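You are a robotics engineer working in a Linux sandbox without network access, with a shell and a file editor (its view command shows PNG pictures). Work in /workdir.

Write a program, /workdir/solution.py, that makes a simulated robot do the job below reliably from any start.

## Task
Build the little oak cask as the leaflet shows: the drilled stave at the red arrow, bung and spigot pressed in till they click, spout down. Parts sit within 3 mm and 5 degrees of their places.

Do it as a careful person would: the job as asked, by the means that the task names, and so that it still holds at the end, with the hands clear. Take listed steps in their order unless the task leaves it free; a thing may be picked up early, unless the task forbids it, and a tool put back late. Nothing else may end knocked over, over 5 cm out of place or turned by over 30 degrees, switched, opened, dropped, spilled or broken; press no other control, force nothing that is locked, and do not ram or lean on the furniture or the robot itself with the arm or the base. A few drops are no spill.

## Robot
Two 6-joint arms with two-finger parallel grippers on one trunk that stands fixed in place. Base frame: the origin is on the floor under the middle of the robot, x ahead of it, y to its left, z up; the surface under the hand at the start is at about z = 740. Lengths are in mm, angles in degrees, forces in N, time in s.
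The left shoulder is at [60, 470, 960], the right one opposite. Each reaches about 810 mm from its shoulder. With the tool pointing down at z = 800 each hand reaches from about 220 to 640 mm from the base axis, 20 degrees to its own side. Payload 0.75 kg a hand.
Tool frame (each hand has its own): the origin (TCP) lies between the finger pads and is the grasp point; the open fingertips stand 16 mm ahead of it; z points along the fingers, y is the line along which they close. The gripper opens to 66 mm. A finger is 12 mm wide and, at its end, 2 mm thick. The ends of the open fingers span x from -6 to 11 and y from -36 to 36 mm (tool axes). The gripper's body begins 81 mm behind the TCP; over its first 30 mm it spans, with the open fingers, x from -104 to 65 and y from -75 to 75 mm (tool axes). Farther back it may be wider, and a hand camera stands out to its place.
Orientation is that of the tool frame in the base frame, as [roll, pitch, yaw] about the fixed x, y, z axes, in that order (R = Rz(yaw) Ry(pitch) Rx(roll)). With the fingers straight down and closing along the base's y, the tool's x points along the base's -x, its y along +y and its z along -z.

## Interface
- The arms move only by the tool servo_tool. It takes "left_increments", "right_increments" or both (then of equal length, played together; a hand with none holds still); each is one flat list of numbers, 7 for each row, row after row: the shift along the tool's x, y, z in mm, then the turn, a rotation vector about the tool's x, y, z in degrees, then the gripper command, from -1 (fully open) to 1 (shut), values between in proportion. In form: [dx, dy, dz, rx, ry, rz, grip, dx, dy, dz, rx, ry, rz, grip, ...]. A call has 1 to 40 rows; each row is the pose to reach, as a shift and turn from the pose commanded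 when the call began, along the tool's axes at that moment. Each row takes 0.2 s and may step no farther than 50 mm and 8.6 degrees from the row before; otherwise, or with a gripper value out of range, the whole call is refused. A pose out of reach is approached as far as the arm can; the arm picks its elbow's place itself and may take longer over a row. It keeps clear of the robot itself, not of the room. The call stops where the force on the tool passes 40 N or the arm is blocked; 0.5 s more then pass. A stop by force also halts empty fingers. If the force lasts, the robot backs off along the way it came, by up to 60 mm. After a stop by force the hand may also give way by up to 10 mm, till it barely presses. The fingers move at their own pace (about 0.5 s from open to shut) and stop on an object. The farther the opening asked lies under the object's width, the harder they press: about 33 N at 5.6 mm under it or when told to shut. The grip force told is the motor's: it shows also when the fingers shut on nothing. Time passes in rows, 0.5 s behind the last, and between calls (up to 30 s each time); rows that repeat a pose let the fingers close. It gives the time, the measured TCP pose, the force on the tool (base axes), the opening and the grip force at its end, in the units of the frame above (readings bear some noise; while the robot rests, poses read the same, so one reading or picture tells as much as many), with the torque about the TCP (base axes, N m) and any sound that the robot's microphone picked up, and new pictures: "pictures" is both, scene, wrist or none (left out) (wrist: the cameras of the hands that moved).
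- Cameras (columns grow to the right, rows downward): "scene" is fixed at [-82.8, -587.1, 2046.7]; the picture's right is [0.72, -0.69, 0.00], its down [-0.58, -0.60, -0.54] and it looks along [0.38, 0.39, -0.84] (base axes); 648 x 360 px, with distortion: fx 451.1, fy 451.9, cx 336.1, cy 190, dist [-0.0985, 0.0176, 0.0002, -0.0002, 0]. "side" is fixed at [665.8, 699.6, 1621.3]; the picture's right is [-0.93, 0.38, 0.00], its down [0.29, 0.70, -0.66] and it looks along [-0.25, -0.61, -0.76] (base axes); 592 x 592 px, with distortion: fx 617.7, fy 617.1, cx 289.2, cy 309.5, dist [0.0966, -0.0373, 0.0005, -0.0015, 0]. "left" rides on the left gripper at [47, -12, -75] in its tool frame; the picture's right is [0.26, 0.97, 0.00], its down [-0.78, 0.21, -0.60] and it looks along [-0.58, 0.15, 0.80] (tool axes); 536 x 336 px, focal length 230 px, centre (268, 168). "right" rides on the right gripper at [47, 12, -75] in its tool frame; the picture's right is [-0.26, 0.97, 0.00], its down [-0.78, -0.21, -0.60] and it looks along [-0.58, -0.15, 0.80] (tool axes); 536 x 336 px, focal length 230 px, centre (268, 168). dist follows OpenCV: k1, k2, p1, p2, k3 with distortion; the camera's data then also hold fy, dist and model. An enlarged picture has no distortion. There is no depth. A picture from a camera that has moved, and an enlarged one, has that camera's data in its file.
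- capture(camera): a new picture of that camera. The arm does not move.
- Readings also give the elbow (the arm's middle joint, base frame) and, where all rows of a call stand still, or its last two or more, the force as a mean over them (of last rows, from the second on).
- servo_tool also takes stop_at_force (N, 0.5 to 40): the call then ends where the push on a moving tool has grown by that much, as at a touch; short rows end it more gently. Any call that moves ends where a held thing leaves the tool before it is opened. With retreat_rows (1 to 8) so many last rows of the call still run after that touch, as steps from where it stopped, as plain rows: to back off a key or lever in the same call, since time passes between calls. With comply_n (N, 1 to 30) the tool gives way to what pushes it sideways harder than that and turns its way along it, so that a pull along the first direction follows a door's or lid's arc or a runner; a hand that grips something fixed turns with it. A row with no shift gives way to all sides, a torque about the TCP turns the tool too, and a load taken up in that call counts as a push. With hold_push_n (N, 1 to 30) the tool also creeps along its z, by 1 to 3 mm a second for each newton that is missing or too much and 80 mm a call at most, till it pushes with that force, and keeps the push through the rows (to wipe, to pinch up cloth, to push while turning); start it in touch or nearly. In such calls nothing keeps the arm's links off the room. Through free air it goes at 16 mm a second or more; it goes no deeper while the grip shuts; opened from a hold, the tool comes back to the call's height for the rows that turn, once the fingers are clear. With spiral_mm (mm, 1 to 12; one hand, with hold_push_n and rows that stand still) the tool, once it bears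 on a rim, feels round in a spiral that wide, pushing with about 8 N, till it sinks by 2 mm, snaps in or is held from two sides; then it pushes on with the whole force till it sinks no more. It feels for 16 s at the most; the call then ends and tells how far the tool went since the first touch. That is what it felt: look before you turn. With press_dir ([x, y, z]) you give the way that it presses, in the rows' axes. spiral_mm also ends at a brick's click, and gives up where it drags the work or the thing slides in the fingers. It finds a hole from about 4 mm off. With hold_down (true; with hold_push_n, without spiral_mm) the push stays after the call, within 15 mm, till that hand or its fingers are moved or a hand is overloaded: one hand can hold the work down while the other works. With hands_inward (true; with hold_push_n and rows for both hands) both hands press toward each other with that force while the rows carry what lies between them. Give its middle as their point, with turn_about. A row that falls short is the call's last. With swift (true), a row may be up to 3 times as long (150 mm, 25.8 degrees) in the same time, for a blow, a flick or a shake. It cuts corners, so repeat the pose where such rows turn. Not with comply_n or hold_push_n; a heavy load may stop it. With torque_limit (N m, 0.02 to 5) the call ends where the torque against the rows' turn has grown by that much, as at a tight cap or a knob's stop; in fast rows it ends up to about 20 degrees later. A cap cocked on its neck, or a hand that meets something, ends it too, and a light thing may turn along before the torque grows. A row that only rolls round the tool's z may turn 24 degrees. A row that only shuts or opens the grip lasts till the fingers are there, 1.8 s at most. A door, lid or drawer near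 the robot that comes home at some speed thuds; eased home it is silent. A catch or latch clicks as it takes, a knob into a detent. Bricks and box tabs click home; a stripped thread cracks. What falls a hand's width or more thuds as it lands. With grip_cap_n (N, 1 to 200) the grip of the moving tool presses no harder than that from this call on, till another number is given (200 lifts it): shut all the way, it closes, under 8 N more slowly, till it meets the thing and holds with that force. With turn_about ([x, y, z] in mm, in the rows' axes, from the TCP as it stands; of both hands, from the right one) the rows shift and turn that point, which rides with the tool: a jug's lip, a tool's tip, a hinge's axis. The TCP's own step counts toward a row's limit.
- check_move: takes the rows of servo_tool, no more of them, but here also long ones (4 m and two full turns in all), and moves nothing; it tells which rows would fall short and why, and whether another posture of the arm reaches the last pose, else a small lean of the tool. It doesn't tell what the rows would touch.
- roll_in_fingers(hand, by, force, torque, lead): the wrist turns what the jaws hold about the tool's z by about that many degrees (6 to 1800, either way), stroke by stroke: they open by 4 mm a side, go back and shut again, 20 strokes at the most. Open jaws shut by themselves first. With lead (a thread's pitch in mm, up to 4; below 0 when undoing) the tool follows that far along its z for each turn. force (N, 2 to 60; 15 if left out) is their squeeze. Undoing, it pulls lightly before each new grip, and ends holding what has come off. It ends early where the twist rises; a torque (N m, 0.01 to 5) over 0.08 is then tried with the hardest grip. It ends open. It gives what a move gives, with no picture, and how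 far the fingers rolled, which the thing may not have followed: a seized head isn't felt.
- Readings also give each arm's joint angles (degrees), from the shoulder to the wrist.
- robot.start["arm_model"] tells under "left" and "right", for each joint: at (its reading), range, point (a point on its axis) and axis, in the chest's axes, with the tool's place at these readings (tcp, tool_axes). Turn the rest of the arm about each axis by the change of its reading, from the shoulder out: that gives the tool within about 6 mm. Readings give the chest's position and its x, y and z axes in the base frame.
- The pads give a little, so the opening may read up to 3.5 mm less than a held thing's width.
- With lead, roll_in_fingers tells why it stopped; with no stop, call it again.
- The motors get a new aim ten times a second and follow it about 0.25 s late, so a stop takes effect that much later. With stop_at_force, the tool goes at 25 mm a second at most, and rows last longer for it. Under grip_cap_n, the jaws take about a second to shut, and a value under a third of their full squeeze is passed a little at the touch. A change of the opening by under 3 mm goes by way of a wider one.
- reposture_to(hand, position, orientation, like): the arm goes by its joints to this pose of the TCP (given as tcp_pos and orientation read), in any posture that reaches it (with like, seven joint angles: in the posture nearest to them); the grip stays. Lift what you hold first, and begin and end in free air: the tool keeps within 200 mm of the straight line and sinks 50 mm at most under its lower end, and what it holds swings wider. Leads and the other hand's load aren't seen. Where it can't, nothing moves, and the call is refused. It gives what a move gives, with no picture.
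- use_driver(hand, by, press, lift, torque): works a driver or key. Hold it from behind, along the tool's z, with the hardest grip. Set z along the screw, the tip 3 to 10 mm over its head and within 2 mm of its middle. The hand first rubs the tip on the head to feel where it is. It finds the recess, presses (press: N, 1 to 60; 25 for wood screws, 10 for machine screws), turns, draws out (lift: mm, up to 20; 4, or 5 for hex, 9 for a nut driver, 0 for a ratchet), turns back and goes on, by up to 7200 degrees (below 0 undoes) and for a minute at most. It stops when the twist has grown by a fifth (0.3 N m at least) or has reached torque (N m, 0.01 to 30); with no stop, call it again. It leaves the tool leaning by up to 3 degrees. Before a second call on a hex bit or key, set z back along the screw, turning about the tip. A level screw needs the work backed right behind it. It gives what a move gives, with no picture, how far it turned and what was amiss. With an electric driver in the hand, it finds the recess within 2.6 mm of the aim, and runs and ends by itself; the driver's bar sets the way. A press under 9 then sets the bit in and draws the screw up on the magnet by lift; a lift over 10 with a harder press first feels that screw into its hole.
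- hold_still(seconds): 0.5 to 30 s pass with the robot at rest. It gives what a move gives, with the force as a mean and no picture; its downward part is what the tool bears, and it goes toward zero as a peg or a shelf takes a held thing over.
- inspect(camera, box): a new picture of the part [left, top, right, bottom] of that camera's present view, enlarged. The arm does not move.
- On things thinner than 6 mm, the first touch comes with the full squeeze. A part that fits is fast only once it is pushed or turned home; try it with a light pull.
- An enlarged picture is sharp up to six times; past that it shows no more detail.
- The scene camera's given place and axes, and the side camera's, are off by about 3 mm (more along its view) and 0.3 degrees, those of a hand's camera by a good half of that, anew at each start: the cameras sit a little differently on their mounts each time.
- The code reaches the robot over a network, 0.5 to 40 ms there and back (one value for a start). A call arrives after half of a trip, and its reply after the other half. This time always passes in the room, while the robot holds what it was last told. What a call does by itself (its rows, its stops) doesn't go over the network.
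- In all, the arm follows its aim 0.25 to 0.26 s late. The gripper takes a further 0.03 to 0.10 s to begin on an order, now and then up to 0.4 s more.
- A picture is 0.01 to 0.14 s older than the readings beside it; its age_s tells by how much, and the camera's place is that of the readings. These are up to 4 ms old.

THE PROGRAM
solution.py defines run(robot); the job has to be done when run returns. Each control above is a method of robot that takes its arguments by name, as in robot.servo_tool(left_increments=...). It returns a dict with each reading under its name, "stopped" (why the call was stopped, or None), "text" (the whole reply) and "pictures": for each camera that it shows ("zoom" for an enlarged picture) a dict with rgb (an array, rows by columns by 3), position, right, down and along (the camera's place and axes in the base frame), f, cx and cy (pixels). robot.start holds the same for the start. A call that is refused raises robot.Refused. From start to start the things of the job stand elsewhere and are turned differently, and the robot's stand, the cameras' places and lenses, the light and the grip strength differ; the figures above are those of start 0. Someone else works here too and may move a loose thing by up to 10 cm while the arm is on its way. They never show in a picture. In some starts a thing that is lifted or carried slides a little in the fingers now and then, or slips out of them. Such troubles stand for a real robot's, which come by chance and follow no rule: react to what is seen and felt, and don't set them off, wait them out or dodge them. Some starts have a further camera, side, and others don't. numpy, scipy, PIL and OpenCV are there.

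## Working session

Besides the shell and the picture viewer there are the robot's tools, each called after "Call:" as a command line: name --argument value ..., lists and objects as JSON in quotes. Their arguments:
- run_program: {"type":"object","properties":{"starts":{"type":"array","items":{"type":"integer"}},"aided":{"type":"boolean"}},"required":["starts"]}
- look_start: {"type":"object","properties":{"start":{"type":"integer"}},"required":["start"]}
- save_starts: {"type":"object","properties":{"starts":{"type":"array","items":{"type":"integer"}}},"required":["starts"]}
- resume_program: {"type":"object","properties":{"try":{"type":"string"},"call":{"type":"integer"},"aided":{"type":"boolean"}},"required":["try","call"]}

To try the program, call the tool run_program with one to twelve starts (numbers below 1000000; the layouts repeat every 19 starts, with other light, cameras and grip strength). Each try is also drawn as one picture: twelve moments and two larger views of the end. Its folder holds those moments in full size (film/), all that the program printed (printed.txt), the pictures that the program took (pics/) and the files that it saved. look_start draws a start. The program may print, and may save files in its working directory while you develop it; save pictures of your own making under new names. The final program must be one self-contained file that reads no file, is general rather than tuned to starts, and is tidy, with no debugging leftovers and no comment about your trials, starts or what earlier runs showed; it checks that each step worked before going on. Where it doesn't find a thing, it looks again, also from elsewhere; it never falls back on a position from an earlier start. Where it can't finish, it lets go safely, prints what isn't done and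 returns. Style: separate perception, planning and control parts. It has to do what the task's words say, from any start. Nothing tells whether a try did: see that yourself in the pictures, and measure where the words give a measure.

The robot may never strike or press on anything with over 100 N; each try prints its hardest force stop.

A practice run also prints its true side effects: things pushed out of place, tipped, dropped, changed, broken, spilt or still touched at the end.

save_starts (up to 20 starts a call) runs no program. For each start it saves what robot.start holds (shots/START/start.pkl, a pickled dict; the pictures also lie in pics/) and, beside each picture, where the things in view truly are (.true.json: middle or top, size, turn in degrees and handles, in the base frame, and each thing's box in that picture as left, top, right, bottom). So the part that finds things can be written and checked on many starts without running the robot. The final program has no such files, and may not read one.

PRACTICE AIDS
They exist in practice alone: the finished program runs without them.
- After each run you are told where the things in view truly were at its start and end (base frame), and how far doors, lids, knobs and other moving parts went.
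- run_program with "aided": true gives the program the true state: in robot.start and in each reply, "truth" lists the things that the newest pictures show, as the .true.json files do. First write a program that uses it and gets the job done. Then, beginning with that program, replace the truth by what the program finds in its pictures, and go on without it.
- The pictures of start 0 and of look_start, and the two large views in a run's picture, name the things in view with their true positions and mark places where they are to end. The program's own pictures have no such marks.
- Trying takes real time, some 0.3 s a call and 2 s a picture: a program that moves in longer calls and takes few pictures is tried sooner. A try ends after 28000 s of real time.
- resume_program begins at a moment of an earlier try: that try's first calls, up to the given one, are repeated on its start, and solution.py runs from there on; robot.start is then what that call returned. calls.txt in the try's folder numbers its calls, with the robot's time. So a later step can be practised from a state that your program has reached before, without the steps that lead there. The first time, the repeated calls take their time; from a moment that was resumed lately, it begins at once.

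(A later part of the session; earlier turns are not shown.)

```bash
cd /workdir && cat src/j_*.py src/k_*.py dev/rec.py dev/ck.py dev/mk.sh dev/lib.py dev/fake.py dev/lg.sh dev/draw.py
```

```text
# ======================================================================================
# Control: taking a part up, passing it on and seating it.
# ======================================================================================

IN_A_NEW_GRIP = doubt([2.5, 1.2, 2.5], 4.5)
AFTER_A_CARRY = doubt([1.2, 0.4, 1.2], [1, 2, 1])
AFTER_A_TOUCH = doubt([0.4, 0.2, 0.4], [0.3, 0.6, 0.3])


class Hands:
    def __init__(self, eyes, grips):
        self.eyes, self.grips, self.mover, self.world = eyes, grips, eyes.mover, eyes.world
        self.random = np.random.default_rng(4)

    def grip_on(self, thing):
        """The grip by which a part is held now."""
        hand = thing.holder
        return Grip(inv(thing.pose) @ self.world.tool(hand), self.world.opening[hand] + 1.5, hand=hand)

    def _close_on(self, thing, grip):
        """Come to a grip from a stand-off, looking on the way, and shut the fingers."""
        hand, mover = grip.hand, self.mover

        def tool_at(distance):
            tool = thing.pose @ grip.pose
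            return pose(distance * (-tool[:3, 2] if grip.way_out is None else grip.way_out)) @ tool

        mover.go_to(hand, tool_at(STAND_OFF), FULL_OPENING)
        planned = thing.pose
        self.world.loosen(thing, doubt(1.5, 1.5))
        if not self.eyes.look(hand, [thing], sure=CLEARLY)[1]:
            raise Lost(thing)
        if np.any(np.array(gap(planned @ grip.pose, thing.pose @ grip.pose)) > (4, 5) if not thing.holder else 0):
            raise Setback(f"the {thing.name} has shifted")
        mover.slide(hand, tool_at(22), opening=grip.opening)
        self.eyes.look(hand, [thing])
        if gap(tool_at(22), self.world.tool(hand))[0] > 2.5:
            mover.land(hand, tool_at(40), tool_at(22))
        mover.slide(hand, tool_at(0), pace=8, in_touch=True)
        width = mover.grip(hand, SHUT)
        if not min(grip.width - 5, 5) < width < max(grip.width + 5, 42 * (grip.family < 0)):
            mover.grip(hand, grip.opening)
            mover.slide(hand, tool_at(STAND_OFF))
            raise Setback(f"the fingers didn't get hold of the {thing.name}")

    def take(self, thing, grip):
        hand, world = grip.hand, self.world
        self._close_on(thing, grip)
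        askew = np.abs(grip.pose[:3, 1]).max() < 0.999 and grip.family < 0
        world.put(thing, thing.pose, IN_A_NEW_GRIP + askew * doubt(2, 8), hand)
        self.mover.slide(hand, pose(30 * Z) @ world.tool(hand), pace=8)
        self.make_sure_of(thing)

    def make_sure_of(self, thing):
        """Measure how a part sits in the hand."""
        if not self.eyes.look(thing.holder, [thing], sure=CLEARLY, samples=5000)[1]:
            if not self.eyes.study(thing, OTHER[thing.holder], 1):
                raise Lost(thing)

    def pass_on(self, thing, taker, meeting):
        """Give a part from the hand that holds it to the other."""
        giver, world, mover = thing.holder, self.world, self.mover
        mover.go_to(giver, meeting @ inv(thing.pose) @ world.tool(giver))
        world.loosen(thing, AFTER_A_CARRY)
        self._close_on(thing, replace(taker, opening=taker.width + 18))
        opening = world.opening[giver] + 16
        mover.grip(giver, opening)
        world.put(thing, thing.pose, IN_A_NEW_GRIP, taker.hand)
        mover.slide(giver, world.tool(giver) @ pose(-STAND_OFF * Z))
        if not self.eyes.look(giver, [thing], sure=CLEARLY)[1]:
            self.make_sure_of(thing)
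        else:
            self.eyes.look(taker.hand, [thing])

    def seat(self, thing, seat, placing):
        """Line a held part up with its seat by sight, lead it in and let it go."""
        hand, world, mover, eyes = thing.holder, self.world, self.mover, self.eyes
        host = None if seat.host is world.kit else seat.host

        def tool_at(height, aside=0):
            return seat.at(height, aside) @ placing.spin @ inv(thing.pose) @ world.tool(hand)

        def height():
            eyes.watch(thing, apply(thing.pose, seat.tip), host)
            return seat.miss(thing)[0]

        mover.go_to(hand, tool_at(seat.engage + 20, 1))
        world.loosen(thing, AFTER_A_CARRY)
        later = [body for tool in (tool_at(placing.short), pose(STAND_OFF * placing.way_out) @ tool_at(placing.short))
                 for body in arm_bodies(hand, *world.reach(hand, world.posture(hand, tool)), placing.opening)]
        if not eyes.study(thing, OTHER[hand], 2, apply(thing.pose, seat.tip), host, later):
            raise Lost(thing)
        mover.land(hand, tool_at(seat.engage + 20, 1), tool_at(seat.engage + 6, 0.4))
        height()
        for attempt in range(8):
            stray = pose(np.cross(seat.at(0)[:3, :3] @ seat.way, self.random.normal(size=3)) * 0.6 * (attempt > 2))
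            mover.land(hand, tool_at(seat.engage + 13, 1), stray @ tool_at(seat.engage + 2),
                       stray @ tool_at(max(seat.engage - 7, placing.short - 1)), in_touch=True)
            world.loosen(thing, AFTER_A_TOUCH)
            if height() < seat.engage - 3:
                break
            mover.slide(hand, tool_at(seat.engage + 6), pace=6, in_touch=True)
        else:
            mover.slide(hand, tool_at(seat.engage + 20, 1))
            raise Setback(f"the {thing.name} doesn't go in")
        mover.slide(hand, tool_at(placing.short - 1), pace=4, in_touch=True)
        if seat.clicks:
            height()
            for force in (12, 20, 28):
                if mover.push(hand, seat.at(0)[:3, :3] @ seat.way, force):
                    break
        else:
            mover.ease(hand)
        height()
        mover.grip(hand, placing.opening)
        world.put(thing, seat.at(0) @ placing.spin, doubt([1.5, 1.5, 3], 2))
        mover.slide(hand, pose(STAND_OFF * placing.way_out) @ world.tool(hand))
        height()
        thing.seated = True


# ======================================================================================
# The job, in the leaflet's order.
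# ======================================================================================

STAVE_ORDER = (0, 36, -36, 72, -72, 108, -108, 144, -144)


class Job:
    def __init__(self, robot):
        self.world = World(robot.start)
        self.planner = Planner(self.world)
        self.grips = GripPlanner(self.planner)
        self.mover = Mover(robot, self.planner)
        self.eyes = Eyes(self.mover)
        self.hands = Hands(self.eyes, self.grips)
        self.shunned = []

    def steps(self):
        """Each part's name and its seat."""
        kit = self.world.kit
        yield "stick", Seat(kit, pose(-15 * Z), -Z, 0 * Z, 15)
        for slot in (TAP_SLOT, *STAVE_ORDER):
            yield ("tap stave" if slot == TAP_SLOT else "stave",
                   Seat(kit, turn(slot * Z) @ pose(SLOT_RADIUS * X), -Z, -TENON_LENGTH * Z, TENON_LENGTH,
                        (0, 4, 7), 14 * X * (slot not in (TAP_SLOT, 0))))
        for name, (_, _, ledge) in zip(HOOPS, STAVE_STEPS):
            drop = STAVE_HEIGHT - ledge
            yield name, Seat(kit, pose(ledge * Z), -Z, 0 * Z, drop, tuple(drop - np.array([14, 11, 8, 6, 4.5])))
        yield "lid", Seat(kit, pose(STAVE_HEIGHT * Z), -Z, -8 * Z, 8)
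        yield "bung", Seat(self.named("lid"), pose(23 * Z), -Z, -15 * Z, 15, clicks=True)
        yield "spigot", Seat(self.named("tap stave"), pose(TAP_HOLE) @ turn(180 * Z), X, 13 * X, 13, clicks=True)

    def named(self, name):
        return next((thing for thing in self.world.things if thing.name == name), None)

    def fetch(self, name, seat):
        world, grips = self.world, self.grips
        if name == "tap stave" and not any(thing.name == name for thing in world.things):
            self.eyes.find_tap_stave()
        loose = [thing for thing in world.things if thing.name == name and not thing.seated]
        if not loose:
            self.eyes.take_stock(USUAL_ZONES[name], [name], 6)
            return
        lasts = grips.ways_to_seat(loose[0], seat)
        for thing in sorted(loose, key=lambda thing: (grips.is_pinned(thing), -thing.centre[2])):
            if not grips.ways_to_take(thing, lasts, self.shunned):
                continue
            hand = "left" if thing.centre[1] > 0 else "right"
            world.loosen(thing, doubt(1.5, 1.5))
            views = self.eyes.study(thing, hand, 1)
            if not views:
                raise Lost(thing)
            if "stave" in name:
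                self.eyes.check_ends(thing, views)
            plan = grips.chain(thing, grips.ways_to_take(thing, lasts, self.shunned), lasts)
            if plan:
                self.shunned.append(thing.pose @ plan[1].pose)
                return self.hands.take(thing, plan[1])
        raise Setback(f"no {name} can be gripped")

    def advance(self, name, seat):
        """Bring the part of this step one stage nearer to its seat."""
        held = [thing for thing in self.world.things if thing.holder]
        if not held:
            return self.fetch(name, seat)
        thing = held[0]
        grip = self.hands.grip_on(thing)
        placing = self.grips.placings(grip.hand, thing, [grip], seat)[0]
        if placing:
            return self.hands.seat(thing, seat, placing)
        plan = self.grips.chain(thing, [grip], self.grips.ways_to_seat(thing, seat))
        if not plan:
            raise Setback(f"no way to pass the {name} on")
        self.hands.pass_on(thing, *plan[2:])

    def build(self):
        if len(self.world.things) == 1:
            self.eyes.get_bearings()
            self.eyes.survey()
        for number, (name, seat) in enumerate(self.steps()):
            setbacks = 0
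            while sum(thing.seated for thing in self.world.things) <= number:
                try:
                    self.advance(name, seat)
                except Setback as setback:
                    print(setback)
                    setbacks += 1
                    if setbacks > 5:
                        return
                    self.recover(setback)

    def recover(self, setback):
        world = self.world
        lost = [setback.thing] if isinstance(setback, Lost) and not setback.thing.holder else []
        for thing in [thing for thing in world.things if thing.holder]:
            if world.opening[thing.holder] < 4 and thing.name not in HOOPS:
                lost.append(thing)
        for thing in lost:
            place = apply(inv(world.kit.pose), thing.centre)[:2]
            world.forget(thing)
            self.eyes.take_stock(np.clip(place + [[-150], [150]], *WORK_SPACE[:, :2]), [thing.name], 5)


def run(robot):
    Job(robot).build()


# ---- development only: logging, recording and checkpoints
import os,pickle,time,glob,json,traceback,resource,builtins
CFG=json.load(open('/workdir/dev/cfg.json'))
np.set_printoptions(precision=2,suppress=True,linewidth=200)
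_S=dict(n=0,calls=0,clock=0,depth=0);_LOG=open('log.txt','a');_MOV=open('moves.txt','a')
def log(*a): builtins.print(f"{_S['calls']:4d} {_S['clock']:6.1f} {time.process_time():5.0f} "+' '*_S['depth'],*a,file=_LOG,flush=True)
def print(*a): log('PRINT',*a)
class Proxy:
    def __init__(s,r,start): s.r,s.start,s.Refused=r,start,r.Refused
    def __getattr__(s,k):
        def f(**kw):
            _S['calls']+=1;o=getattr(s.r,k)(**kw);_S['clock']=o.get('clock',_S['clock'])
            if o.get('stopped'):log('STOPPED',k,o['stopped'])
            if 'hold_push_n' in kw:log('PUSH',o['text'].replace('\n',' ; ')[:900])
            for l in o['text'].split('\n'):
                if 'sound' in l or 'heard' in l or 'click' in l or 'thud' in l:log('SOUND',l[:200])
            return o
        return f
def _short(a):
    if isinstance(a,Body):return f"{a.name}@{apply(inv(_J.world.kit.pose),a.centre).round()}"
    if isinstance(a,Grip):return f"G({a.hand},w{a.width:.0f},o{a.opening:.0f},c{a.cost:.1f},f{a.family},p{apply(a.pose,PAD).round()},y{a.pose[:3,1].round(2)},z{a.pose[:3,2].round(2)})"
    if isinstance(a,Placing):return f"P(c{a.cost:.1f},s{a.short},o{a.opening:.0f})"
    if isinstance(a,Seat):return f"S({azimuth(a.goal[:3,3]):.0f})"
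    if isinstance(a,(str,int,float)):return str(a)
    return '.'
def trace(cls,*names):
    for name in names:
        def wrap(f,name=name):
            def g(self,*a,**k):
                log(name,*map(_short,a));_S['depth']+=1
                try:return f(self,*a,**k)
                finally:_S['depth']-=1
            return g
        if hasattr(cls,name):setattr(cls,name,wrap(getattr(cls,name)))
trace(Hands,'take','pass_on','seat','press','drag','lay_down','push_home');trace(Eyes,'study','take_stock','find_tap_stave');trace(Job,'recover')
_pic=Driver.picture
def _picture(self,camera,around=None):
    _flush();v=_pic(self,camera,around);_S['n']+=1;_S['view']=(self.world,camera,v,_S['n'],[]);return v
Driver.picture=_picture
def _flush():
    if _S.get('view'):
        w,name,v,n,notes=_S.pop('view')
        log(f'v{n} {name} f{v.focal:.0f}',*notes)
        if CFG.get('save',1):
            d=dict(name=name,rgb=cv2.imencode('.jpg',v.rgb,[1,96])[1],f=v.focal,c=v.middle+.5,pose=_S.pop('vpose',v.pose),occ=[(b.name,'palm' if b.shape is PALM else 'limb' if b.shape is LIMB else [k for k in FINGERS if FINGERS[k] is b.shape][0],b.pose) for b in v.occluders],things=_S.pop('things',None) or [(t.name,t.pose,t.holder) for t in w.things],tag='')
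            pickle.dump(d,open(f'v{n:03d}.pkl','wb'))
_loc=locate
def locate(*a,**k):
    _S['fit']=_loc(*a,**k);return _S['fit']
_meas=World._measure
def _measure(self,name,view,body,*a):
    before=inv(self.camera(name))@body.pose;r=_meas(self,name,view,body,*a);f=_S['fit']
    if _S.get('view'):
        d=body.shape.twist(before,inv(self.camera(name))@body.pose) if r else np.zeros(6)
        _S['view'][4].append(f"| {body.name[:5]} {'' if r else 'NO '}{f.score:.0f}/{f.share:.2f}/{f.lead:.0f}"+(f" d{norm(d[:3]):.1f},{norm(d[3:]):.1f}" if r else ''))
        _S['things']=[(t.name,t.pose,t.holder) for t in self.things]
    return r
World._measure=_measure
_miss=Seat.miss
def _m(self,thing):
    _flush();r=_miss(self,thing);rel=inv(self.at(0))@thing.pose
    log('miss',np.array(r),'tip',apply(rel,self.tip)-self.tip,'rot',rotvec(rel),'sd',np.sqrt(np.diag(_J.world.doubt_between(thing,self.tip,self.host))));return r
Seat.miss=_m
_pl=Driver._play
def _play(self,hand,aims,**o):
    _flush();r=_pl(self,hand,aims,**o);R=self.reply
    builtins.print(json.dumps([_S['calls'],hand,self.aim_is_known[hand],*[np.round(x,3).tolist() for x in (self.aim[hand],self.world.joints[hand],R[hand+'_force'],R[hand+'_wrist_torque'],R[hand+'_gripper_width'])]]),file=_MOV,flush=True);return r
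Driver._play=_play
_fo=Driver.follow
def _follow(self,hand,path,*a,**k):
    q0=self.world.joints[hand];r=_fo(self,hand,path,*a,**k);path=np.atleast_2d(path)
    builtins.print(json.dumps([_S['calls'],hand,np.round(q0,3).tolist(),np.round(path,3).tolist(),np.round(self.world.joints[hand],3).tolist(),np.round(self.world.joints[OTHER[hand]],3).tolist()]),file=_PAT,flush=True)
    if not r or np.abs(self.world.joints[hand]-path[-1]).max()>3:log('SHORT',hand,self.world.joints[hand]-path[-1],self.reply['text'].replace('\n',' ; ')[:420])
    return r
Driver.follow=_follow;_PAT=open('paths.txt','a')
def cheat(eyes):
    w=eyes.world
    for n,p in pickle.load(open('/workdir/dev/cheat.pkl','rb'))[int(os.getcwd().split('start')[-1])%19]:w.add(n,KINDS[n].shape,w.kit.pose@p,doubt(2,2))
    eyes.planner.unseen_height=12
if CFG.get('cheat'):Eyes.survey=cheat
_gr=Driver.grip
def _grip(self,hand,opening):
    r=_gr(self,hand,opening);log('grip',hand,round(opening,1),'->',r,'F',self.reply[hand+'_force']);return r
Driver.grip=_grip
_add=World.add
def _a(self,name,*a):
    t=_add(self,name,*a);log('add',_short(t));return t
World.add=_a
_fg=World.forget
def _f(self,t):log('forget',_short(t));_fg(self,t)
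World.forget=_f
_adv=Job.advance
def _advance(self,name,seat):
    _flush();w,m=self.world,self.mover
    ck=dict(start=m.robot.start,S={k:_S[k] for k in('n','calls','clock')},w={k:v for k,v in vars(w).items() if k not in('things','kit')},things=[{k:v for k,v in vars(t).items() if k!='shape'} for t in w.things],
        m={k:v for k,v in vars(m).items() if k not in('robot','world','planner','reply','lag')},lag={h:vars(m.lag[h]) for h in HANDS},unseen=self.planner.unseen_height,j={k:v for k,v in vars(self).items() if isinstance(v,(list,dict,int))})
    st=ck.pop('start')
    if not os.path.exists('start.pkl'):pickle.dump(st,open('start.pkl','wb'))
    ck['tcp']=[m.reply[h+'_tcp_pos'] for h in HANDS]
    pickle.dump(ck,open(f"ck{_S['calls']:04d}.pkl",'wb'));log('== CK',name,_short(seat),'seated',sum(t.seated for t in w.things))
    if sum(t.seated for t in w.things)>=CFG.get('stop',99):raise StopIteration
    return _adv(self,name,seat)
Job.advance=_advance
def run(robot):
    global _J
    ck=None
    if CFG.get('resume'):
        ck=pickle.load(open(CFG['resume'],'rb'));start=pickle.load(open(os.path.dirname(CFG['resume'])+'/start.pkl','rb'))
    _J=J=Job(Proxy(robot,start if ck else robot.start))
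    if ck:
        w=J.world;vars(w).update(ck['w']);_S.update(ck['S']);vars(J.mover).update(ck['m']);vars(J).update(ck['j']);J.planner.unseen_height=ck['unseen'];w.things=[]
        for h in ck.get('lag',()):vars(J.mover.lag[h]).update(ck['lag'][h])
        for d in ck['things']:
            t=w.kit if d['name']=='kit' else Thing(d['name'],LEAFLET if d['name']=='leaflet' else KINDS[d['name']].shape,0);vars(t).update(d);w.things.append(t)
        log('resumed',ck['tcp'],[robot.start.get(h+'_tcp_pos') for h in HANDS])
        if 'left_tcp_pos' in robot.start:J.mover._take(robot.start)
    try:
        if CFG.get('exp'):exec(open(CFG['exp']).read(),globals());experiment(J)
        else:J.build()
    except StopIteration:pass
    except Exception:log(traceback.format_exc());builtins.print('EXC',traceback.format_exc()[-300:])
    _flush();log('END',resource.getrusage(0).ru_maxrss//1024,'MB');builtins.print('seated',sum(t.seated for t in J.world.things),'cpu',round(time.process_time()))
# load a checkpoint offline (needs dev/lib.py)
def load_ck(f):
    ck=pickle.load(open(f,'rb'));start=pickle.load(open(os.path.dirname(f)+'/start.pkl','rb'))
    class R: pass
    r=R();r.start=start;J=Job(r);w=J.world;vars(w).update(ck['w']);vars(J.mover).update(ck['m']);vars(J).update(ck['j']);J.planner.unseen_height=ck['unseen'];w.things=[]
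    for h in ck.get('lag',()):vars(J.mover.lag[h]).update(ck['lag'][h])
    for d in ck['things']:
        t=w.kit if d['name']=='kit' else Thing(d['name'],LEAFLET if d['name']=='leaflet' else KINDS[d['name']].shape,0);vars(t).update(d);w.things.append(t)
    return J
def moves(run): return [[np.array(x) if isinstance(x,list) else x for x in json.loads(l)] for l in open(run+'/moves.txt')]
#!/bin/bash
cd /workdir; echo "${1:-{\}}" > dev/cfg.json; cat src/*.py dev/rec.py > solution.py; python -c "import ast;ast.parse(open('solution.py').read())"; cat dev/cfg.json
import os
os.environ['OPENBLAS_NUM_THREADS']='1'
import glob,pickle,time,sys,json
exec(compile(''.join(open(f).read() for f in sorted(glob.glob('/workdir/src/*.py'))),'/workdir/tmp/all.py','exec'))
open('/workdir/tmp/all.py','w').write(''.join(open(f).read() for f in sorted(glob.glob('/workdir/src/*.py'))))
np.set_printoptions(precision=2,suppress=True,linewidth=170)
exec(open('/workdir/dev/draw.py').read())
def truth(s):
    out={}
    for f in glob.glob(f'/workdir/shots/{s%19}/pics/*.true.json'):
        for t in json.load(open(f))['things']: out[t['name'],tuple(t['centre'])]=t
    return list(out.values())
def true_base(s):
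    return [np.array(t['centre'][:2]+[789.5])-[-160,243,0] for t in truth(s) if t['name']=='charred stick'][0]
# an offline world for a layout, from the truth (needs dev/lib.py)
def fake_world(s):
    st=pickle.load(open(f'/workdir/shots/{s}/start.pkl','rb'));w=World(st);base=true_base(s)
    w.kit.anchor=pose(base);w._refresh();T={t['name']:t for t in truth(s)};sp=doubt(1,1)
    w.joints=dict(REST)
    run=glob.glob(f'/workdir/runs/01[013]_start{s}')[0];d=pickle.load(open(run+'/v009.pkl','rb'))['things']
    w.add('leaflet',LEAFLET,w.kit.pose@inv(d[0][1])@d[1][1],sp)
    w.add('stick',STICK,w.kit.pose@pose(STICK_HOLDER),sp);w.add('spigot',SPIGOT,w.kit.pose@pose(SPIGOT_REST),sp)
    for g,t in zip(pickle.load(open(f'/workdir/dev/gt{s}.pkl','rb')),[t for t in truth(s) if 'stave' in t['name']]):
        n='tap stave' if t['name']=='tap stave' else 'stave';w.add(n,KINDS[n].shape,w.kit.pose@g,sp)
    for n,m in [(n,n) for n in HOOPS]+[('lid','cask lid'),('bung','cork bung')]:
        if m in T:
            sh=KINDS[n].shape;R=turn(T[m]['yaw']*Z)@turn((T[m]['tilt'] if n=='bung' else 0)*X)
            w.add(n,sh,pose(np.array(T[m]['centre'])+(Z*2 if n in HOOPS and T[m]['tilt'] else 0))@R@pose(-sh.centre),sp)
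    return w
def load_run(run,idx):
    V=[load_view(f'{run}/v{k:03d}.pkl') for k in idx if os.path.exists(f'{run}/v{k:03d}.pkl')]
    for v in V:
        b=inv(v.d['things'][0][1]);v.pose=b@v.pose;v.occluders=[Body(o.name,o.shape,b@o.pose) for o in v.occluders]
    return V,[Body('kit',KIT,np.eye(4)),Body('leaflet',LEAFLET,b@v.d['things'][1][1])]
#!/bin/bash
# brief log of a run
grep -E "== CK|PRINT|miss|grip |take |pass_on|STOPPED|SOUND|PUSH|Traceback|Error|File |END|SHORT|recover|press|lay_down|drag|forget" $1/log.txt | cut -c1-${2:-170}
def draw(v,bodies,sc=2,col=(0,255,0),im=None,others=(),occ=True):
    if im is None: im=cv2.resize(v.rgb[:,:,::-1],None,fx=sc,fy=sc,interpolation=cv2.INTER_CUBIC)
    if not occ: v=copy.copy(v);v.occluders=[]
    for b in bodies:
        o=Outline(v,b,[x for x in [*bodies,*others] if x is not b])
        for u in (v.project(apply(b.pose,o.points))+.5)*sc-.5:
            cv2.circle(im,(int(round(u[0]*16)),int(round(u[1]*16))),11,col,-1,cv2.LINE_AA,4)
    return im
def wire(v,bodies,sc=2,col=(0,255,255),im=None):
    if im is None: im=cv2.resize(v.rgb[:,:,::-1],None,fx=sc,fy=sc,interpolation=cv2.INTER_CUBIC)
    for b in bodies:
        for s in b.shape.solids:
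            P=apply(b.pose,s.corners);u=(v.project(P)+.5)*sc-.5;d=(P-v.eye)@v.pose[:3,2]
            for a,c,_,_ in s.edges:
                if min(d[a],d[c])>5 and np.abs(u[[a,c]]).max()<2e4:cv2.line(im,tuple(u[a].round().astype(int).tolist()),tuple(u[c].round().astype(int).tolist()),col,1,cv2.LINE_AA)
    return im
def sheet(ims,nc,name='/workdir/tmp/m.png',labels=None):
    h=max(i.shape[0] for i in ims);w=max(i.shape[1] for i in ims);M=np.zeros(((len(ims)+nc-1)//nc*h,nc*w,3),np.uint8)
    for k,i in enumerate(ims):
        i=np.ascontiguousarray(i);cv2.putText(i,str(labels[k] if labels else k),(3,14),0,0.5,(255,255,0),1);M[k//nc*h:k//nc*h+i.shape[0],k%nc*w:k%nc*w+i.shape[1]]=i
    cv2.imwrite(name,M)
def load_view(f):
    d=pickle.load(open(f,'rb'))
    v=View(dict(rgb=cv2.imdecode(d['rgb'],1),f=d['f'],cx=d['c'][0],cy=d['c'][1]),d['pose'],[Body(n,{'palm':PALM,'limb':LIMB,**FINGERS}[k],p) for n,k,p in d['occ']]);v.d=d;return v
def plot(series,size=(330,260)):
    im=np.full((size[1],size[0],3),255,np.uint8);P=np.vstack([np.c_[x,y] for x,y in series]);lo,hi=P.min(0),P.max(0)
    for (x,y),col in zip(series,[(200,0,0),(0,0,220),(0,150,0),(0,0,0)]*5):
        u=((np.c_[x,y]-lo)/(hi-lo+1e-9)*[size[0]-30,-(size[1]-40)]+[15,size[1]-20]).astype(np.int32)
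        cv2.polylines(im,[u],False,col,1,cv2.LINE_AA)
        for p in u:cv2.circle(im,tuple(p.tolist()),2,col,-1)
    cv2.putText(im,f'x {lo[0]:.2f}..{hi[0]:.2f} y {lo[1]:.2f}..{hi[1]:.2f}',(20,size[1]-4),0,0.42,(0,0,0),1);return im
```

```bash
cd /workdir && ls runs | tail -40 && for r in $(ls -d runs/016* | head -1); do cut -c1-190 $r/log.txt | head -150; done
```

```text
002_start0
003_start0
004_start0
005_start0
006_start0
007_start0
007_start17
008_start0
009_start0
009_start1
009_start2
009_start3
009_start4
009_start5
010_start13
010_start3
011_start0
011_start1
011_start14
011_start15
011_start16
011_start2
011_start4
011_start6
011_start7
011_start9
012_start1
012_start4
013_start0
014_start0
015_start0
016_start0
017_start0
017_start1
017_start2
017_start3
018_start0
018_start1
018_start3
018_start9
 167  311.9     2  resumed [[460.4, -22.1, 906.2], [363.6, -41.2, 876.0]] [[460.6, -22.7, 906.9], [363.1, -41.2, 876.1]]
 188  368.6     3  180 1.5 first [-3.27  1.51 -9.59] mean [-0.35  0.15 -0.51] sd [0.47 0.74 0.88 0.1  0.09 0.2  0.29 0.2  0.32]
 208  409.8     3  180 3 first [ 0.21 -0.77 -0.57] mean [-0.24  0.23 -0.17] sd [0.6  0.58 0.59 0.11 0.12 0.23 0.39 0.22 0.5 ]
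 228  445.1     4  180 6 first [-0.9   0.41 -0.58] mean [-0.08  0.61  0.01] sd [0.67 0.45 0.71 0.07 0.11 0.29 0.4  0.21 0.53]
 228  445.1     4  [ 1.34  3.45 -4.33  1.13  1.42 -0.7 ] [[-0.05 -1.3  -0.8  -0.12  0.14 -0.15]
 [ 0.27  0.85  0.61  0.26  0.14  0.4 ]]
 246  481.5     4  [[-0.    1.15 -0.19  0.35  0.02 -0.4 ]
 [ 0.14  1.05 -0.49  0.64  0.29 -0.78]
 [ 0.15  0.93 -0.15 -0.5   0.15  0.55]
 [ 0.04  0.92 -0.46  0.73  0.21 -0.87]
 [ 0.13  1.23 -0.37  0.47  0.24 -0.37]
 [ 0.    0.97 -0.4   0.64  0.26 -0.48]]
 267  543.0     6  72 1.5 first [ 1.24  0.65 -1.92] mean [ 0.32 -0.11  0.06] sd [0.92 0.51 0.63 0.06 0.14 0.2  0.44 0.21 0.38]
 287  584.1     6  72 3 first [-0.63 -1.82  0.03] mean [-0.1   0.27 -0.11] sd [0.7  1.07 0.62 0.09 0.21 0.36 0.35 0.2  0.33]
 307  619.6     6  72 6 first [-0.59  2.08 -1.1 ] mean [ 0.09 -0.35 -0.13] sd [0.66 0.59 0.39 0.07 0.18 0.26 0.35 0.22 0.33]
 307  619.6     6  [-1.82  2.65 -2.51 -1.17  1.62  0.43] [[ 0.   -1.29 -0.6   0.34  0.27 -0.08]
 [ 0.28  0.82  0.55  0.17  0.14  0.32]]
 325  655.4     7  [[-0.11  1.19 -0.54  0.14  0.12 -0.07]
 [-0.03  0.85 -0.19 -0.13  0.2   0.32]
 [-0.02  1.21 -0.49 -0.47 -0.17  0.41]
 [-0.21  1.19 -0.29  0.4   0.72 -0.39]
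 [ 0.03  0.92 -0.07  0.29  0.1  -0.2 ]
 [-0.06  0.89 -0.56 -0.38  0.09  0.62]]
 325  655.4     7  END 123 MB
```

View /workdir/start0/pics/000_side.png

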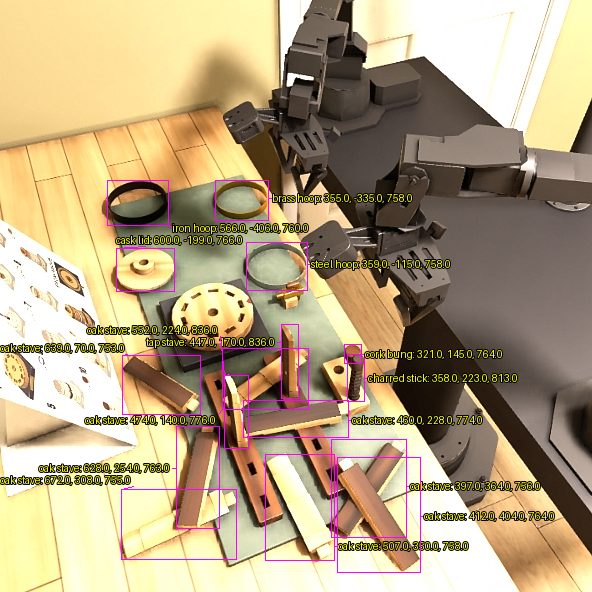

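```bash
cd /workdir && cut -c1-175 runs/017_start1/log.txt | sed -n 1,175p
```

```text
   2    1.1     2  v1 left f230 | left 148/0.72/148 d1.2,0.2
   5    4.1     2  v2 right f230 | right 141/0.69/141 d1.9,0.2
   7    7.4     2  v3 scene f557
   8    7.4     4  add leaflet@[285.  -0.  79.]
   8    7.4     4  v4 side f1364 | kit 200/0.59/200 d52.6,0.3 | kit 320/0.60/201 d0.8,0.2 | leafl 62/0.85/62 d42.4,15.3
  10   12.9     5  v5 left f230 | left 145/0.71/145 d0.1,0.2 | kit 309/0.73/237 d7.9,4.6
  12   19.3     6  v6 left f230 | left 134/0.67/134 d0.1,0.3 | kit 347/0.72/347 d3.5,1.0
  15   30.4     8  v7 right f230 | right 137/0.68/137 d0.1,0.2 | kit 356/0.72/356 d2.0,1.0
  17   37.9     9  v8 right f230 | right 164/0.76/164 d0.2,0.2 | kit 270/0.68/270 d5.8,0.9
  18   42.6     9  take_stock . . 4
  20   47.0    10   v9 right f230 | kit 117/0.67/38 d1.8,0.2
  22   51.4    11   v10 right f230 | kit 100/0.56/100 d8.8,0.5
  25   65.7    12   v11 right f230 | kit 190/0.75/190 d3.0,0.3
  27   71.2    12   v12 right f230 | kit 105/0.64/34 d2.6,0.2
  29   76.0    13   v13 scene f1771 | kit 238/0.74/238 d0.9,0.1
  30   76.0    14   add spigot@[-148.    0.  -10.]
  30   76.0    18   add lid@[  24. -228.  -24.]
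  30   76.0    21   add iron hoop@[  33. -418.  -31.]
  30   76.0    24   add steel hoop@[-165. -197.  -32.]
  30   76.0    28   add brass hoop@[-143. -396.  -32.]
  30   76.0    28  take_stock . . 8
  30   76.0    28   v14 side f2714 | kit 447/0.67/447 d1.5,0.1
  32   95.7    29   v15 left f230 | kit 303/0.71/303 d0.7,0.2
  34  100.7    30   v16 left f230 | kit 83/0.58/83 d3.9,0.4
  36  108.4    32   v17 left f230 | kit 239/0.65/239 d4.1,0.2
  38  114.2    32   v18 left f230 | kit 240/0.68/240 d2.9,0.2
  40  119.1    33   v19 left f230 | kit 102/0.53/102 d1.3,0.3
  42  126.5    34   v20 left f230 | kit 238/0.68/49 d1.3,0.1
  44  130.8    35   v21 left f230 | kit 178/0.60/178 d2.9,0.1
  46  139.7    36   v22 left f230 | kit 275/0.57/275 d0.6,0.2
  48  146.0    36   v23 scene f718 | kit 275/0.64/275 d0.2,0.1
  49  146.0    40   add stick@[-160.  243.   24.]
  49  146.0    72   add stave@[  9. 435. -22.]
  49  146.0    73   add stave@[-97. 507. -41.]
  49  146.0    73   add stave@[-71. 190.  47.]
  49  146.0    73   add stave@[ 35. 245.  47.]
  49  146.0    73   add stave@[165. 296. -28.]
  49  146.0    73   add stave@[-22. 194. -18.]
  49  146.0    73   add stave@[ 43. 418. -33.]
  49  146.0    73   add stave@[106. 210. -23.]
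  49  146.0    73   add stave@[ 95. 269. -29.]
  49  146.0    73  take_stock . . 3
  49  146.0    74   v24 side f1635 | kit 462/0.64/462 d0.1,0.1
  51  180.0    74   v25 left f429 | kit 132/0.79/21 d1.8,0.2
  53  184.9    75   v26 left f472 | kit 270/0.80/270 d2.6,0.3
  55  190.9    75   v27 left f468 | kit 217/0.76/41 d1.2,0.1
  57  194.2    75   v28 scene f2156 | kit 227/0.70/227 d0.8,0.0
  58  194.2    77   add bung@[-123.  187.  -25.]
  58  194.2    77  v29 side f4873 | kit 207/0.66/207 d0.7,0.0
  58  194.2    77  == CK stick S(-180) seated 0
  58  194.2    78  study stick@[-160.  243.   24.] left 1
  60  201.5    79   v30 left f230 | kit 206/0.77/206 d2.3,0.2 | stick 32/0.65/5 d2.5,0.4
  61  201.5    80  take stick@[-162.  243.   26.] G(left,w17,o35,c0.0,f89,p[ -3.   0. 107.],y[ 0. -1.  0.],z[ 0.97  0.   -0.26])
  61  201.5    80   v31 left f407 | kit 129/0.74/129 d0.5,0.1 | stick 35/0.62/35 d1.3,0.4
  63  206.6    80   v32 left f230 | kit 322/0.69/322 d3.0,0.3 | stick 22/0.57/5 d0.8,1.2
  65  208.9    81   v33 left f230 | kit 312/0.66/312 d0.8,0.1 | stick 23/0.56/23 d0.7,1.1
  67  213.0    81   grip left 0.0 -> 16.2 F [-2.6, 2.4, 3.7]
  69  214.9    82   study stick@[-163.  245.   53.] right 1
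  69  214.9    82    v34 left f230 | kit 205/0.68/118 d1.3,0.1 | stick NO 7/0.54/7
  71  221.2    83    v35 right f230 | kit 249/0.72/249 d3.7,0.5 | stick 25/0.53/25 d3.0,2.4
  72  221.2    83  v36 right f514 | kit 132/0.71/132 d1.1,0.3 | stick 13/0.42/13 d1.4,2.1
  72  221.2    83  == CK stick S(-180) seated 0
  72  221.2    83  seat stick@[-161.  246.   52.] S(-180) P(c0.1,s0,o30)
  73  231.0    85   study stick@[ 1.  4. 95.] right 2 . . .
  73  231.0    88  PRINT the stick isn't where it was
  73  231.0    88  recover .
  73  231.0    88  == CK stick S(-180) seated 0
  73  231.0    88  seat stick@[ 1.  4. 95.] S(-180) P(c0.1,s0,o30)
  74  234.8    88   study stick@[ 1.  3. 95.] right 2 . . .
  75  240.8    93  PRINT the right arm was stopped on its way
  75  240.8    93  recover .
  75  240.8    93  == CK stick S(-180) seated 0
  75  240.8    93  seat stick@[ 1.  2. 95.] S(-180) P(c0.1,s0,o30)
  76  242.1    93   study stick@[ 1.  3. 94.] right 2 . . .
  79  257.6    98  PRINT the right arm was stopped on its way
  79  257.6    98  recover .
  79  257.6    98  == CK stick S(-180) seated 0
  79  257.6    98  seat stick@[-216.  369.  358.] S(-180) P(c0.1,s0,o30)
  80  264.5    99  PRINT the left arm was stopped on its way
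  80  264.5    99  recover .
  80  264.5    99  == CK stick S(-180) seated 0
  80  264.5    99  seat stick@[ 11.   8. 111.] S(-180) P(c0.1,s0,o30)
  83  267.9    99   study stick@[ 10.  10. 111.] right 2 . . .
  83  267.9   106  PRINT the stick isn't where it was
  83  267.9   106  recover .
  83  267.9   106  == CK stick S(-180) seated 0
  83  267.9   106  seat stick@[ 10.  10. 111.] S(-180) P(c0.1,s0,o30)
  84  277.2   106  PRINT the left arm was stopped on its way
  84  277.2   106  END 246 MB
```

```bash
cd /workdir && cut -c1-165 runs/017_start2/log.txt | sed -n 62,170p
```

```text
  71  214.7    75    v35 right f230 | kit 69/0.59/69 d3.1,0.4 | stick NO 11/0.40/11 | stick NO 14/0.43/14
  73  223.4    76    v36 right f230 | kit 193/0.60/193 d2.1,0.2 | stick 13/0.50/6 d3.5,3.0
  74  223.4    76    v37 right f536 | kit 111/0.59/111 d0.5,0.1 | stick 23/0.63/23 d2.6,1.3
  76  230.4    77    v38 right f230 | kit 147/0.62/147 d0.7,0.2 | stick NO 9/0.42/9 | stick 21/0.48/19 d6.6,2.4
  77  230.4    77   v39 right f540 | kit 59/0.65/59 d0.2,0.2 | stick 15/0.50/15 d1.2,6.2
  80  235.1    78   v40 right f573 | kit 95/0.63/95 d0.6,0.1 | stick 11/0.49/11 d2.6,1.7
  81  235.1    79   v41 scene f1877 | kit 275/0.65/275 d0.8,0.1 | stick 25/0.56/25 d0.8,3.3
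  81  235.1    79   miss [23.72  3.52  1.85] tip [-3.14 -1.6  23.72] rot [  -2.49   -0.27 -149.07] sd [0.3  0.26 0.35]
  84  240.0    79   v42 right f585 | kit 92/0.60/92 d0.4,0.0 | stick 11/0.56/11 d1.1,0.8
  84  240.0    79   miss [13.51  1.6   0.61] tip [ 0.73 -1.42 13.51] rot [   0.32   -0.77 -150.89] sd [1.26 0.66 1.24]
  88  245.8    80   v43 right f590 | kit 96/0.60/96 d0.3,0.1 | stick 11/0.59/11 d1.0,0.4
  88  245.8    80   miss [10.63  0.53  0.41] tip [-0.45 -0.28 10.63] rot [   0.33   -0.44 -150.36] sd [1.38 0.72 1.51]
  91  249.2    81   v44 right f601 | kit 88/0.57/88 d0.4,0.0 | stick 5/0.47/5 d0.4,0.1
  91  249.2    81   miss [0.68 1.1  0.31] tip [ 0.44 -1.01  0.68] rot [  -0.04   -0.42 -150.19] sd [1.34 0.68 1.5 ]
  92  251.0    81   grip left 29.8 -> 30.0 F [-4.6, 0.8, -0.1]
  94  253.1    81   v45 left f581 | kit 58/0.65/58 d1.3,0.1 | stick 27/0.74/27 d1.7,0.4
  95  253.1    82   v46 right f604 | kit 83/0.55/83 d0.3,0.0 | stick 5/0.48/5 d1.8,2.8
  96  253.1    82   v47 side f3153 | kit 162/0.64/162 d0.1,0.0 | stick 30/0.55/30 d0.5,0.6
  96  253.1    82   miss [0.73 0.77 0.07] tip [ 0.71 -0.27  0.73] rot [  -0.07    0.06 -146.39] sd [0.25 0.34 0.83]
  96  253.1    82  == CK tap stave S(180) seated 1
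  96  253.1    82  find_tap_stave
  96  253.1    82   study stave@[-71. 191.  46.] left 2 .
  98  259.1    84    v48 left f230 | kit 328/0.74/328 d0.9,0.1 | stave 68/0.58/68 d0.5,0.5
  99  259.1    87    v49 left f576 | kit 135/0.82/135 d0.1,0.0 | stave 95/0.73/95 d0.6,0.3
 101  266.8    87    v50 left f230 | kit 231/0.68/231 d0.8,0.3 | stave 54/0.63/54 d0.5,0.1
 102  266.8    92  study tap stave@[-71. 190.  47.] left 1
 102  266.8    92   v51 left f716 | kit 112/0.63/112 d0.8,0.1 | stave 75/0.64/75 d0.3,0.2
 104  276.6    93   v52 left f230 | kit 309/0.74/309 d0.6,0.1 | tap s 46/0.55/46 d0.7,0.9
 105  276.6    95  take tap stave@[-71. 191.  49.] G(left,w9,o28,c0.0,f280,p[ -2.   0. 135.],y[1. 0. 0.],z[ 0.    0.5  -0.87])
 105  276.6    96   v53 left f628 | kit 110/0.73/110 d0.5,0.1 | tap s 77/0.61/77 d1.9,0.6
 107  283.4    96   v54 left f230 | kit 275/0.71/275 d1.3,0.1 | tap s 22/0.69/22 d0.8,0.3
 109  286.2    97   v55 left f230 | kit 190/0.74/87 d0.6,0.1 | tap s 18/0.64/18 d1.2,0.2
 111  289.8    97   grip left 0.0 -> 10.7 F [-2.3, 1.0, 3.4]
 113  291.9    98   study tap stave@[-70. 191.  76.] right 1
 113  291.9    98    v56 left f230 | kit 174/0.74/174 d0.2,0.1 | tap s NO 5/0.66/3
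 115  295.9    99    v57 right f230 | kit 135/0.69/135 d2.9,0.3 | tap s 50/0.54/16 d1.1,1.8
 116  295.9    99  v58 right f632 | kit 69/0.78/69 d1.3,0.2 | tap s 88/0.58/88 d0.3,2.2
 116  295.9    99  == CK tap stave S(180) seated 1
 116  295.9    99  seat tap stave@[-69. 191.  77.] S(180) P(c0.0,s0,o22)
 117  300.1    99   study tap stave@[-49.   6. 106.] right 2 . . .
 120  310.4   101    v59 right f230 | kit 294/0.67/294 d1.2,0.1 | tap s 47/0.58/47 d2.0,0.5
 121  310.4   102    v60 right f443 | kit 213/0.67/213 d0.5,0.0 | tap s 57/0.63/57 d0.3,0.1
 124  324.9   104    v61 right f230 | kit 137/0.60/137 d1.1,0.2 | tap s 63/0.65/63 d2.2,0.5
 125  324.9   104   v62 right f736 | kit 94/0.61/94 d0.6,0.1 | tap s 63/0.67/63 d0.7,0.5
 128  329.6   105   v63 right f800 | kit 107/0.65/107 d0.7,0.1 | tap s 54/0.67/54 d2.4,0.5
 129  329.6   106   v64 scene f1880 | kit 345/0.70/345 d0.5,0.1 | tap s 89/0.74/89 d1.2,0.3
 130  329.6   106   v65 side f3153 | kit 219/0.62/219 d0.1,0.0 | tap s 104/0.67/104 d1.0,0.4
 130  329.6   106   miss [16.43  3.78  0.61] tip [ 2.35  2.97 16.43] rot [-0.08  0.19 -0.57] sd [0.16 0.22 0.25]
 133  335.2   107   v66 right f813 | kit 99/0.64/99 d0.4,0.1 | tap s 51/0.69/51 d0.7,0.5
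 134  335.2   107   v67 scene f1880 | kit 347/0.70/347 d0.3,0.0 | tap s 89/0.76/89 d0.5,0.2
 135  335.2   108   v68 side f3158 | kit 212/0.62/212 d0.1,0.0 | tap s 100/0.65/100 d0.2,0.4
 135  335.2   108   miss [7.05 0.64 0.3 ] tip [-0.25  0.59  7.05] rot [-0.11  0.2  -0.2 ] sd [0.16 0.22 0.25]
 138  338.8   108   v69 right f822 | kit 99/0.67/99 d0.2,0.0 | tap s 51/0.71/51 d1.3,0.2
 138  338.8   108   miss [1.   1.19 0.34] tip [-0.56  1.05  1.  ] rot [ 0.32 -0.07  0.1 ] sd [0.46 0.64 0.4 ]
 139  340.5   108   grip left 21.7 -> 21.8 F [4.0, -2.1, 0.7]
 141  342.9   108   v70 right f831 | kit 93/0.64/93 d0.5,0.1 | tap s 55/0.74/55 d1.6,1.0
 142  342.9   109   v71 side f3156 | kit 216/0.62/216 d0.1,0.0 | tap s 105/0.66/105 d1.9,0.9
 142  342.9   109   miss [0.59 0.78 0.46] tip [-0.72  0.29  0.59] rot [ 0.19 -0.15 -0.39] sd [0.19 0.28 0.28]
 142  342.9   109  == CK stave S(0) seated 2
 142  342.9   111  study stave@[-71. 299.  47.] left 1
 144  348.9   112   v72 left f230 | kit 169/0.72/169 d2.0,0.2 | stave 88/0.71/88 d0.5,0.7
 145  348.9   115  take stave@[-71. 299.  47.] G(left,w15,o33,c0.1,f69,p[ 0.  0. 58.],y[1. 0. 0.],z[ 0.   -0.71 -0.71])
 145  348.9   115   v73 left f372 | kit 89/0.69/89 d0.2,0.0 | stave 103/0.71/103 d0.3,0.1
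 147  355.9   116   v74 left f230 | kit 37/0.56/37 d1.7,0.2 | stave 54/0.66/54 d1.2,0.5
 149  358.6   117   v75 left f230 | kit 69/0.73/69 d2.3,0.3 | stave 69/0.65/69 d1.2,0.3
 151  362.1   117   grip left 0.0 -> 13.1 F [2.9, -3.2, 2.8]
 153  364.2   118  v76 left f230 | kit 57/0.74/57 d1.7,0.2 | stave 27/0.70/2 d2.1,0.9
 153  364.2   118  == CK stave S(0) seated 2
 153  364.2   118  seat stave@[-73. 301.  76.] S(0) P(c0.7,s0,o27)
 154  373.0   118   study stave@[51. -1. 97.] right 2 . . .
 156  374.9   119    v77 right f230 | kit 196/0.60/196 d0.6,0.1 | stave 56/0.59/56 d3.0,0.3
 157  374.9   120    v78 right f458 | kit 188/0.64/188 d0.4,0.1 | stave 45/0.56/45 d0.3,0.3
 159  385.0   121    v79 right f230 | kit 81/0.59/81 d1.6,0.2 | stave 42/0.57/42 d0.6,0.1
 160  385.0   121   v80 right f474 | kit 27/0.50/27 d0.7,0.1 | stave 29/0.59/29 d1.1,0.2
 163  389.2   122   v81 left f230 | kit 45/0.59/45 d0.6,0.2 | stave 34/0.75/34 d0.8,0.3
 164  389.2   123   v82 right f498 | kit 61/0.54/61 d1.4,0.1 | stave 23/0.55/23 d1.2,0.4
 165  389.2   123   v83 scene f1874 | kit 119/0.57/119 d0.1,0.0 | stave 111/0.74/111 d0.6,0.2
 166  389.2   123   v84 side f3156 | kit 103/0.61/103 d0.0,0.0 | stave 62/0.69/62 d0.3,0.1
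 166  389.2   123   miss [16.39  1.61  0.46] tip [-1.6   0.2  16.39] rot [0.35 0.29 0.07] sd [0.14 0.21 0.22]
 169  394.9   124   v85 left f230 | kit 46/0.58/46 d0.3,0.1 | stave 31/0.72/31 d0.4,0.3
 170  394.9   125   v86 right f505 | kit 58/0.53/58 d0.5,0.0 | stave 21/0.58/21 d0.8,0.5
 171  394.9   125   v87 scene f1871 | kit 115/0.59/115 d0.1,0.0 | stave 108/0.72/108 d0.2,0.3
 172  394.9   126   v88 side f3153 | kit 99/0.61/99 d0.0,0.0 | stave 63/0.73/63 d0.4,0.1
 172  394.9   126   miss [6.85 0.75 0.2 ] tip [-0.74 -0.09  6.85] rot [0.06 0.   0.19] sd [0.13 0.22 0.22]
 175  399.5   126   v89 left f230 | kit 52/0.63/52 d0.7,0.1 | stave 28/0.66/28 d0.2,0.1
 176  399.5   127   v90 right f505 | kit 62/0.54/62 d0.6,0.1 | stave 23/0.61/23 d0.5,0.2
 177  399.5   127   v91 scene f1874 | kit 113/0.60/113 d0.0,0.0 | stave 92/0.70/92 d0.2,0.1
 178  399.5   127   v92 side f3156 | kit 102/0.62/102 d0.0,0.0 | stave 59/0.71/59 d0.3,0.1
 178  399.5   127   miss [1.82 0.62 0.29] tip [-0.12 -0.6   1.82] rot [-0.11  0.08  0.25] sd [0.12 0.2  0.2 ]
 179  402.4   127   grip left 26.6 -> 26.7 F [6.7, -3.7, -1.1]
 181  404.5   128   v93 left f378 | kit 55/0.62/55 d1.5,0.1 | stave NO 74/0.77/0
 182  404.5   129   v94 right f509 | kit 71/0.58/71 d0.2,0.0 | stave 19/0.60/19 d1.6,1.6
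 183  404.5   129   v95 scene f1874 | kit 129/0.59/129 d0.0,0.0 | stave 128/0.80/128 d1.9,1.6
 184  404.5   129   v96 side f3156 | kit 114/0.63/114 d0.0,0.0 | stave 62/0.67/62 d0.3,0.1
 184  404.5   129   miss [0.68 0.45 0.2 ] tip [-0.28 -0.35  0.68] rot [-0.11  0.13  0.1 ] sd [0.15 0.24 0.27]
 184  404.5   129  == CK stave S(36) seated 3
 184  404.5   131  study stave@[ 96. 369. -21.] left 1
 186  412.8   131   v97 left f230 | kit 41/0.67/41 d1.2,0.3 | stave 62/0.63/62 d1.0,0.7
 187  412.8   134  take stave@[ 97. 369. -22.] G(left,w36,o54,c0.2,f47,p[ 8.  0. 29.],y[-0. -1. -0.],z[-0.97  0.    0.26])
 187  412.8   134   v98 left f495 | kit 25/0.62/25 d0.3,0.1 | stave 73/0.57/73 d0.4,0.4
 189  418.8   134   v99 left f230 | kit 29/0.66/29 d0.7,0.0 | stave 59/0.62/59 d1.4,1.2
 191  421.4   135   v100 left f230 | kit 31/0.70/31 d1.1,0.1 | stave 56/0.58/56 d0.3,0.6
 193  425.0   135   grip left 0.0 -> 34.6 F [-4.6, 0.1, 1.1]
 195  427.1   136  v101 left f230 | kit 23/0.71/23 d0.6,0.1 | stave 31/0.46/31 d0.7,0.8
 195  427.1   136  == CK stave S(36) seated 3
 195  427.1   139  pass_on stave@[ 95. 370.   7.] G(right,w12,o66,c0.0,f147,p[-1.  0. 86.],y[-1. -0. -0.],z[ 0.    0.97 -0.26]) .
 198  444.9   141   v102 right f230 | kit 130/0.64/130 d0.5,0.2 | stave 61/0.75/61 d4.3,0.9
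 200  447.9   142   v103 right f230 | kit 124/0.68/40 d0.9,0.2 | stave 42/0.62/42 d1.7,0.3
 204  455.0   142   grip right 0.0 -> 10.3 F [-2.2, -2.8, 1.3]
```

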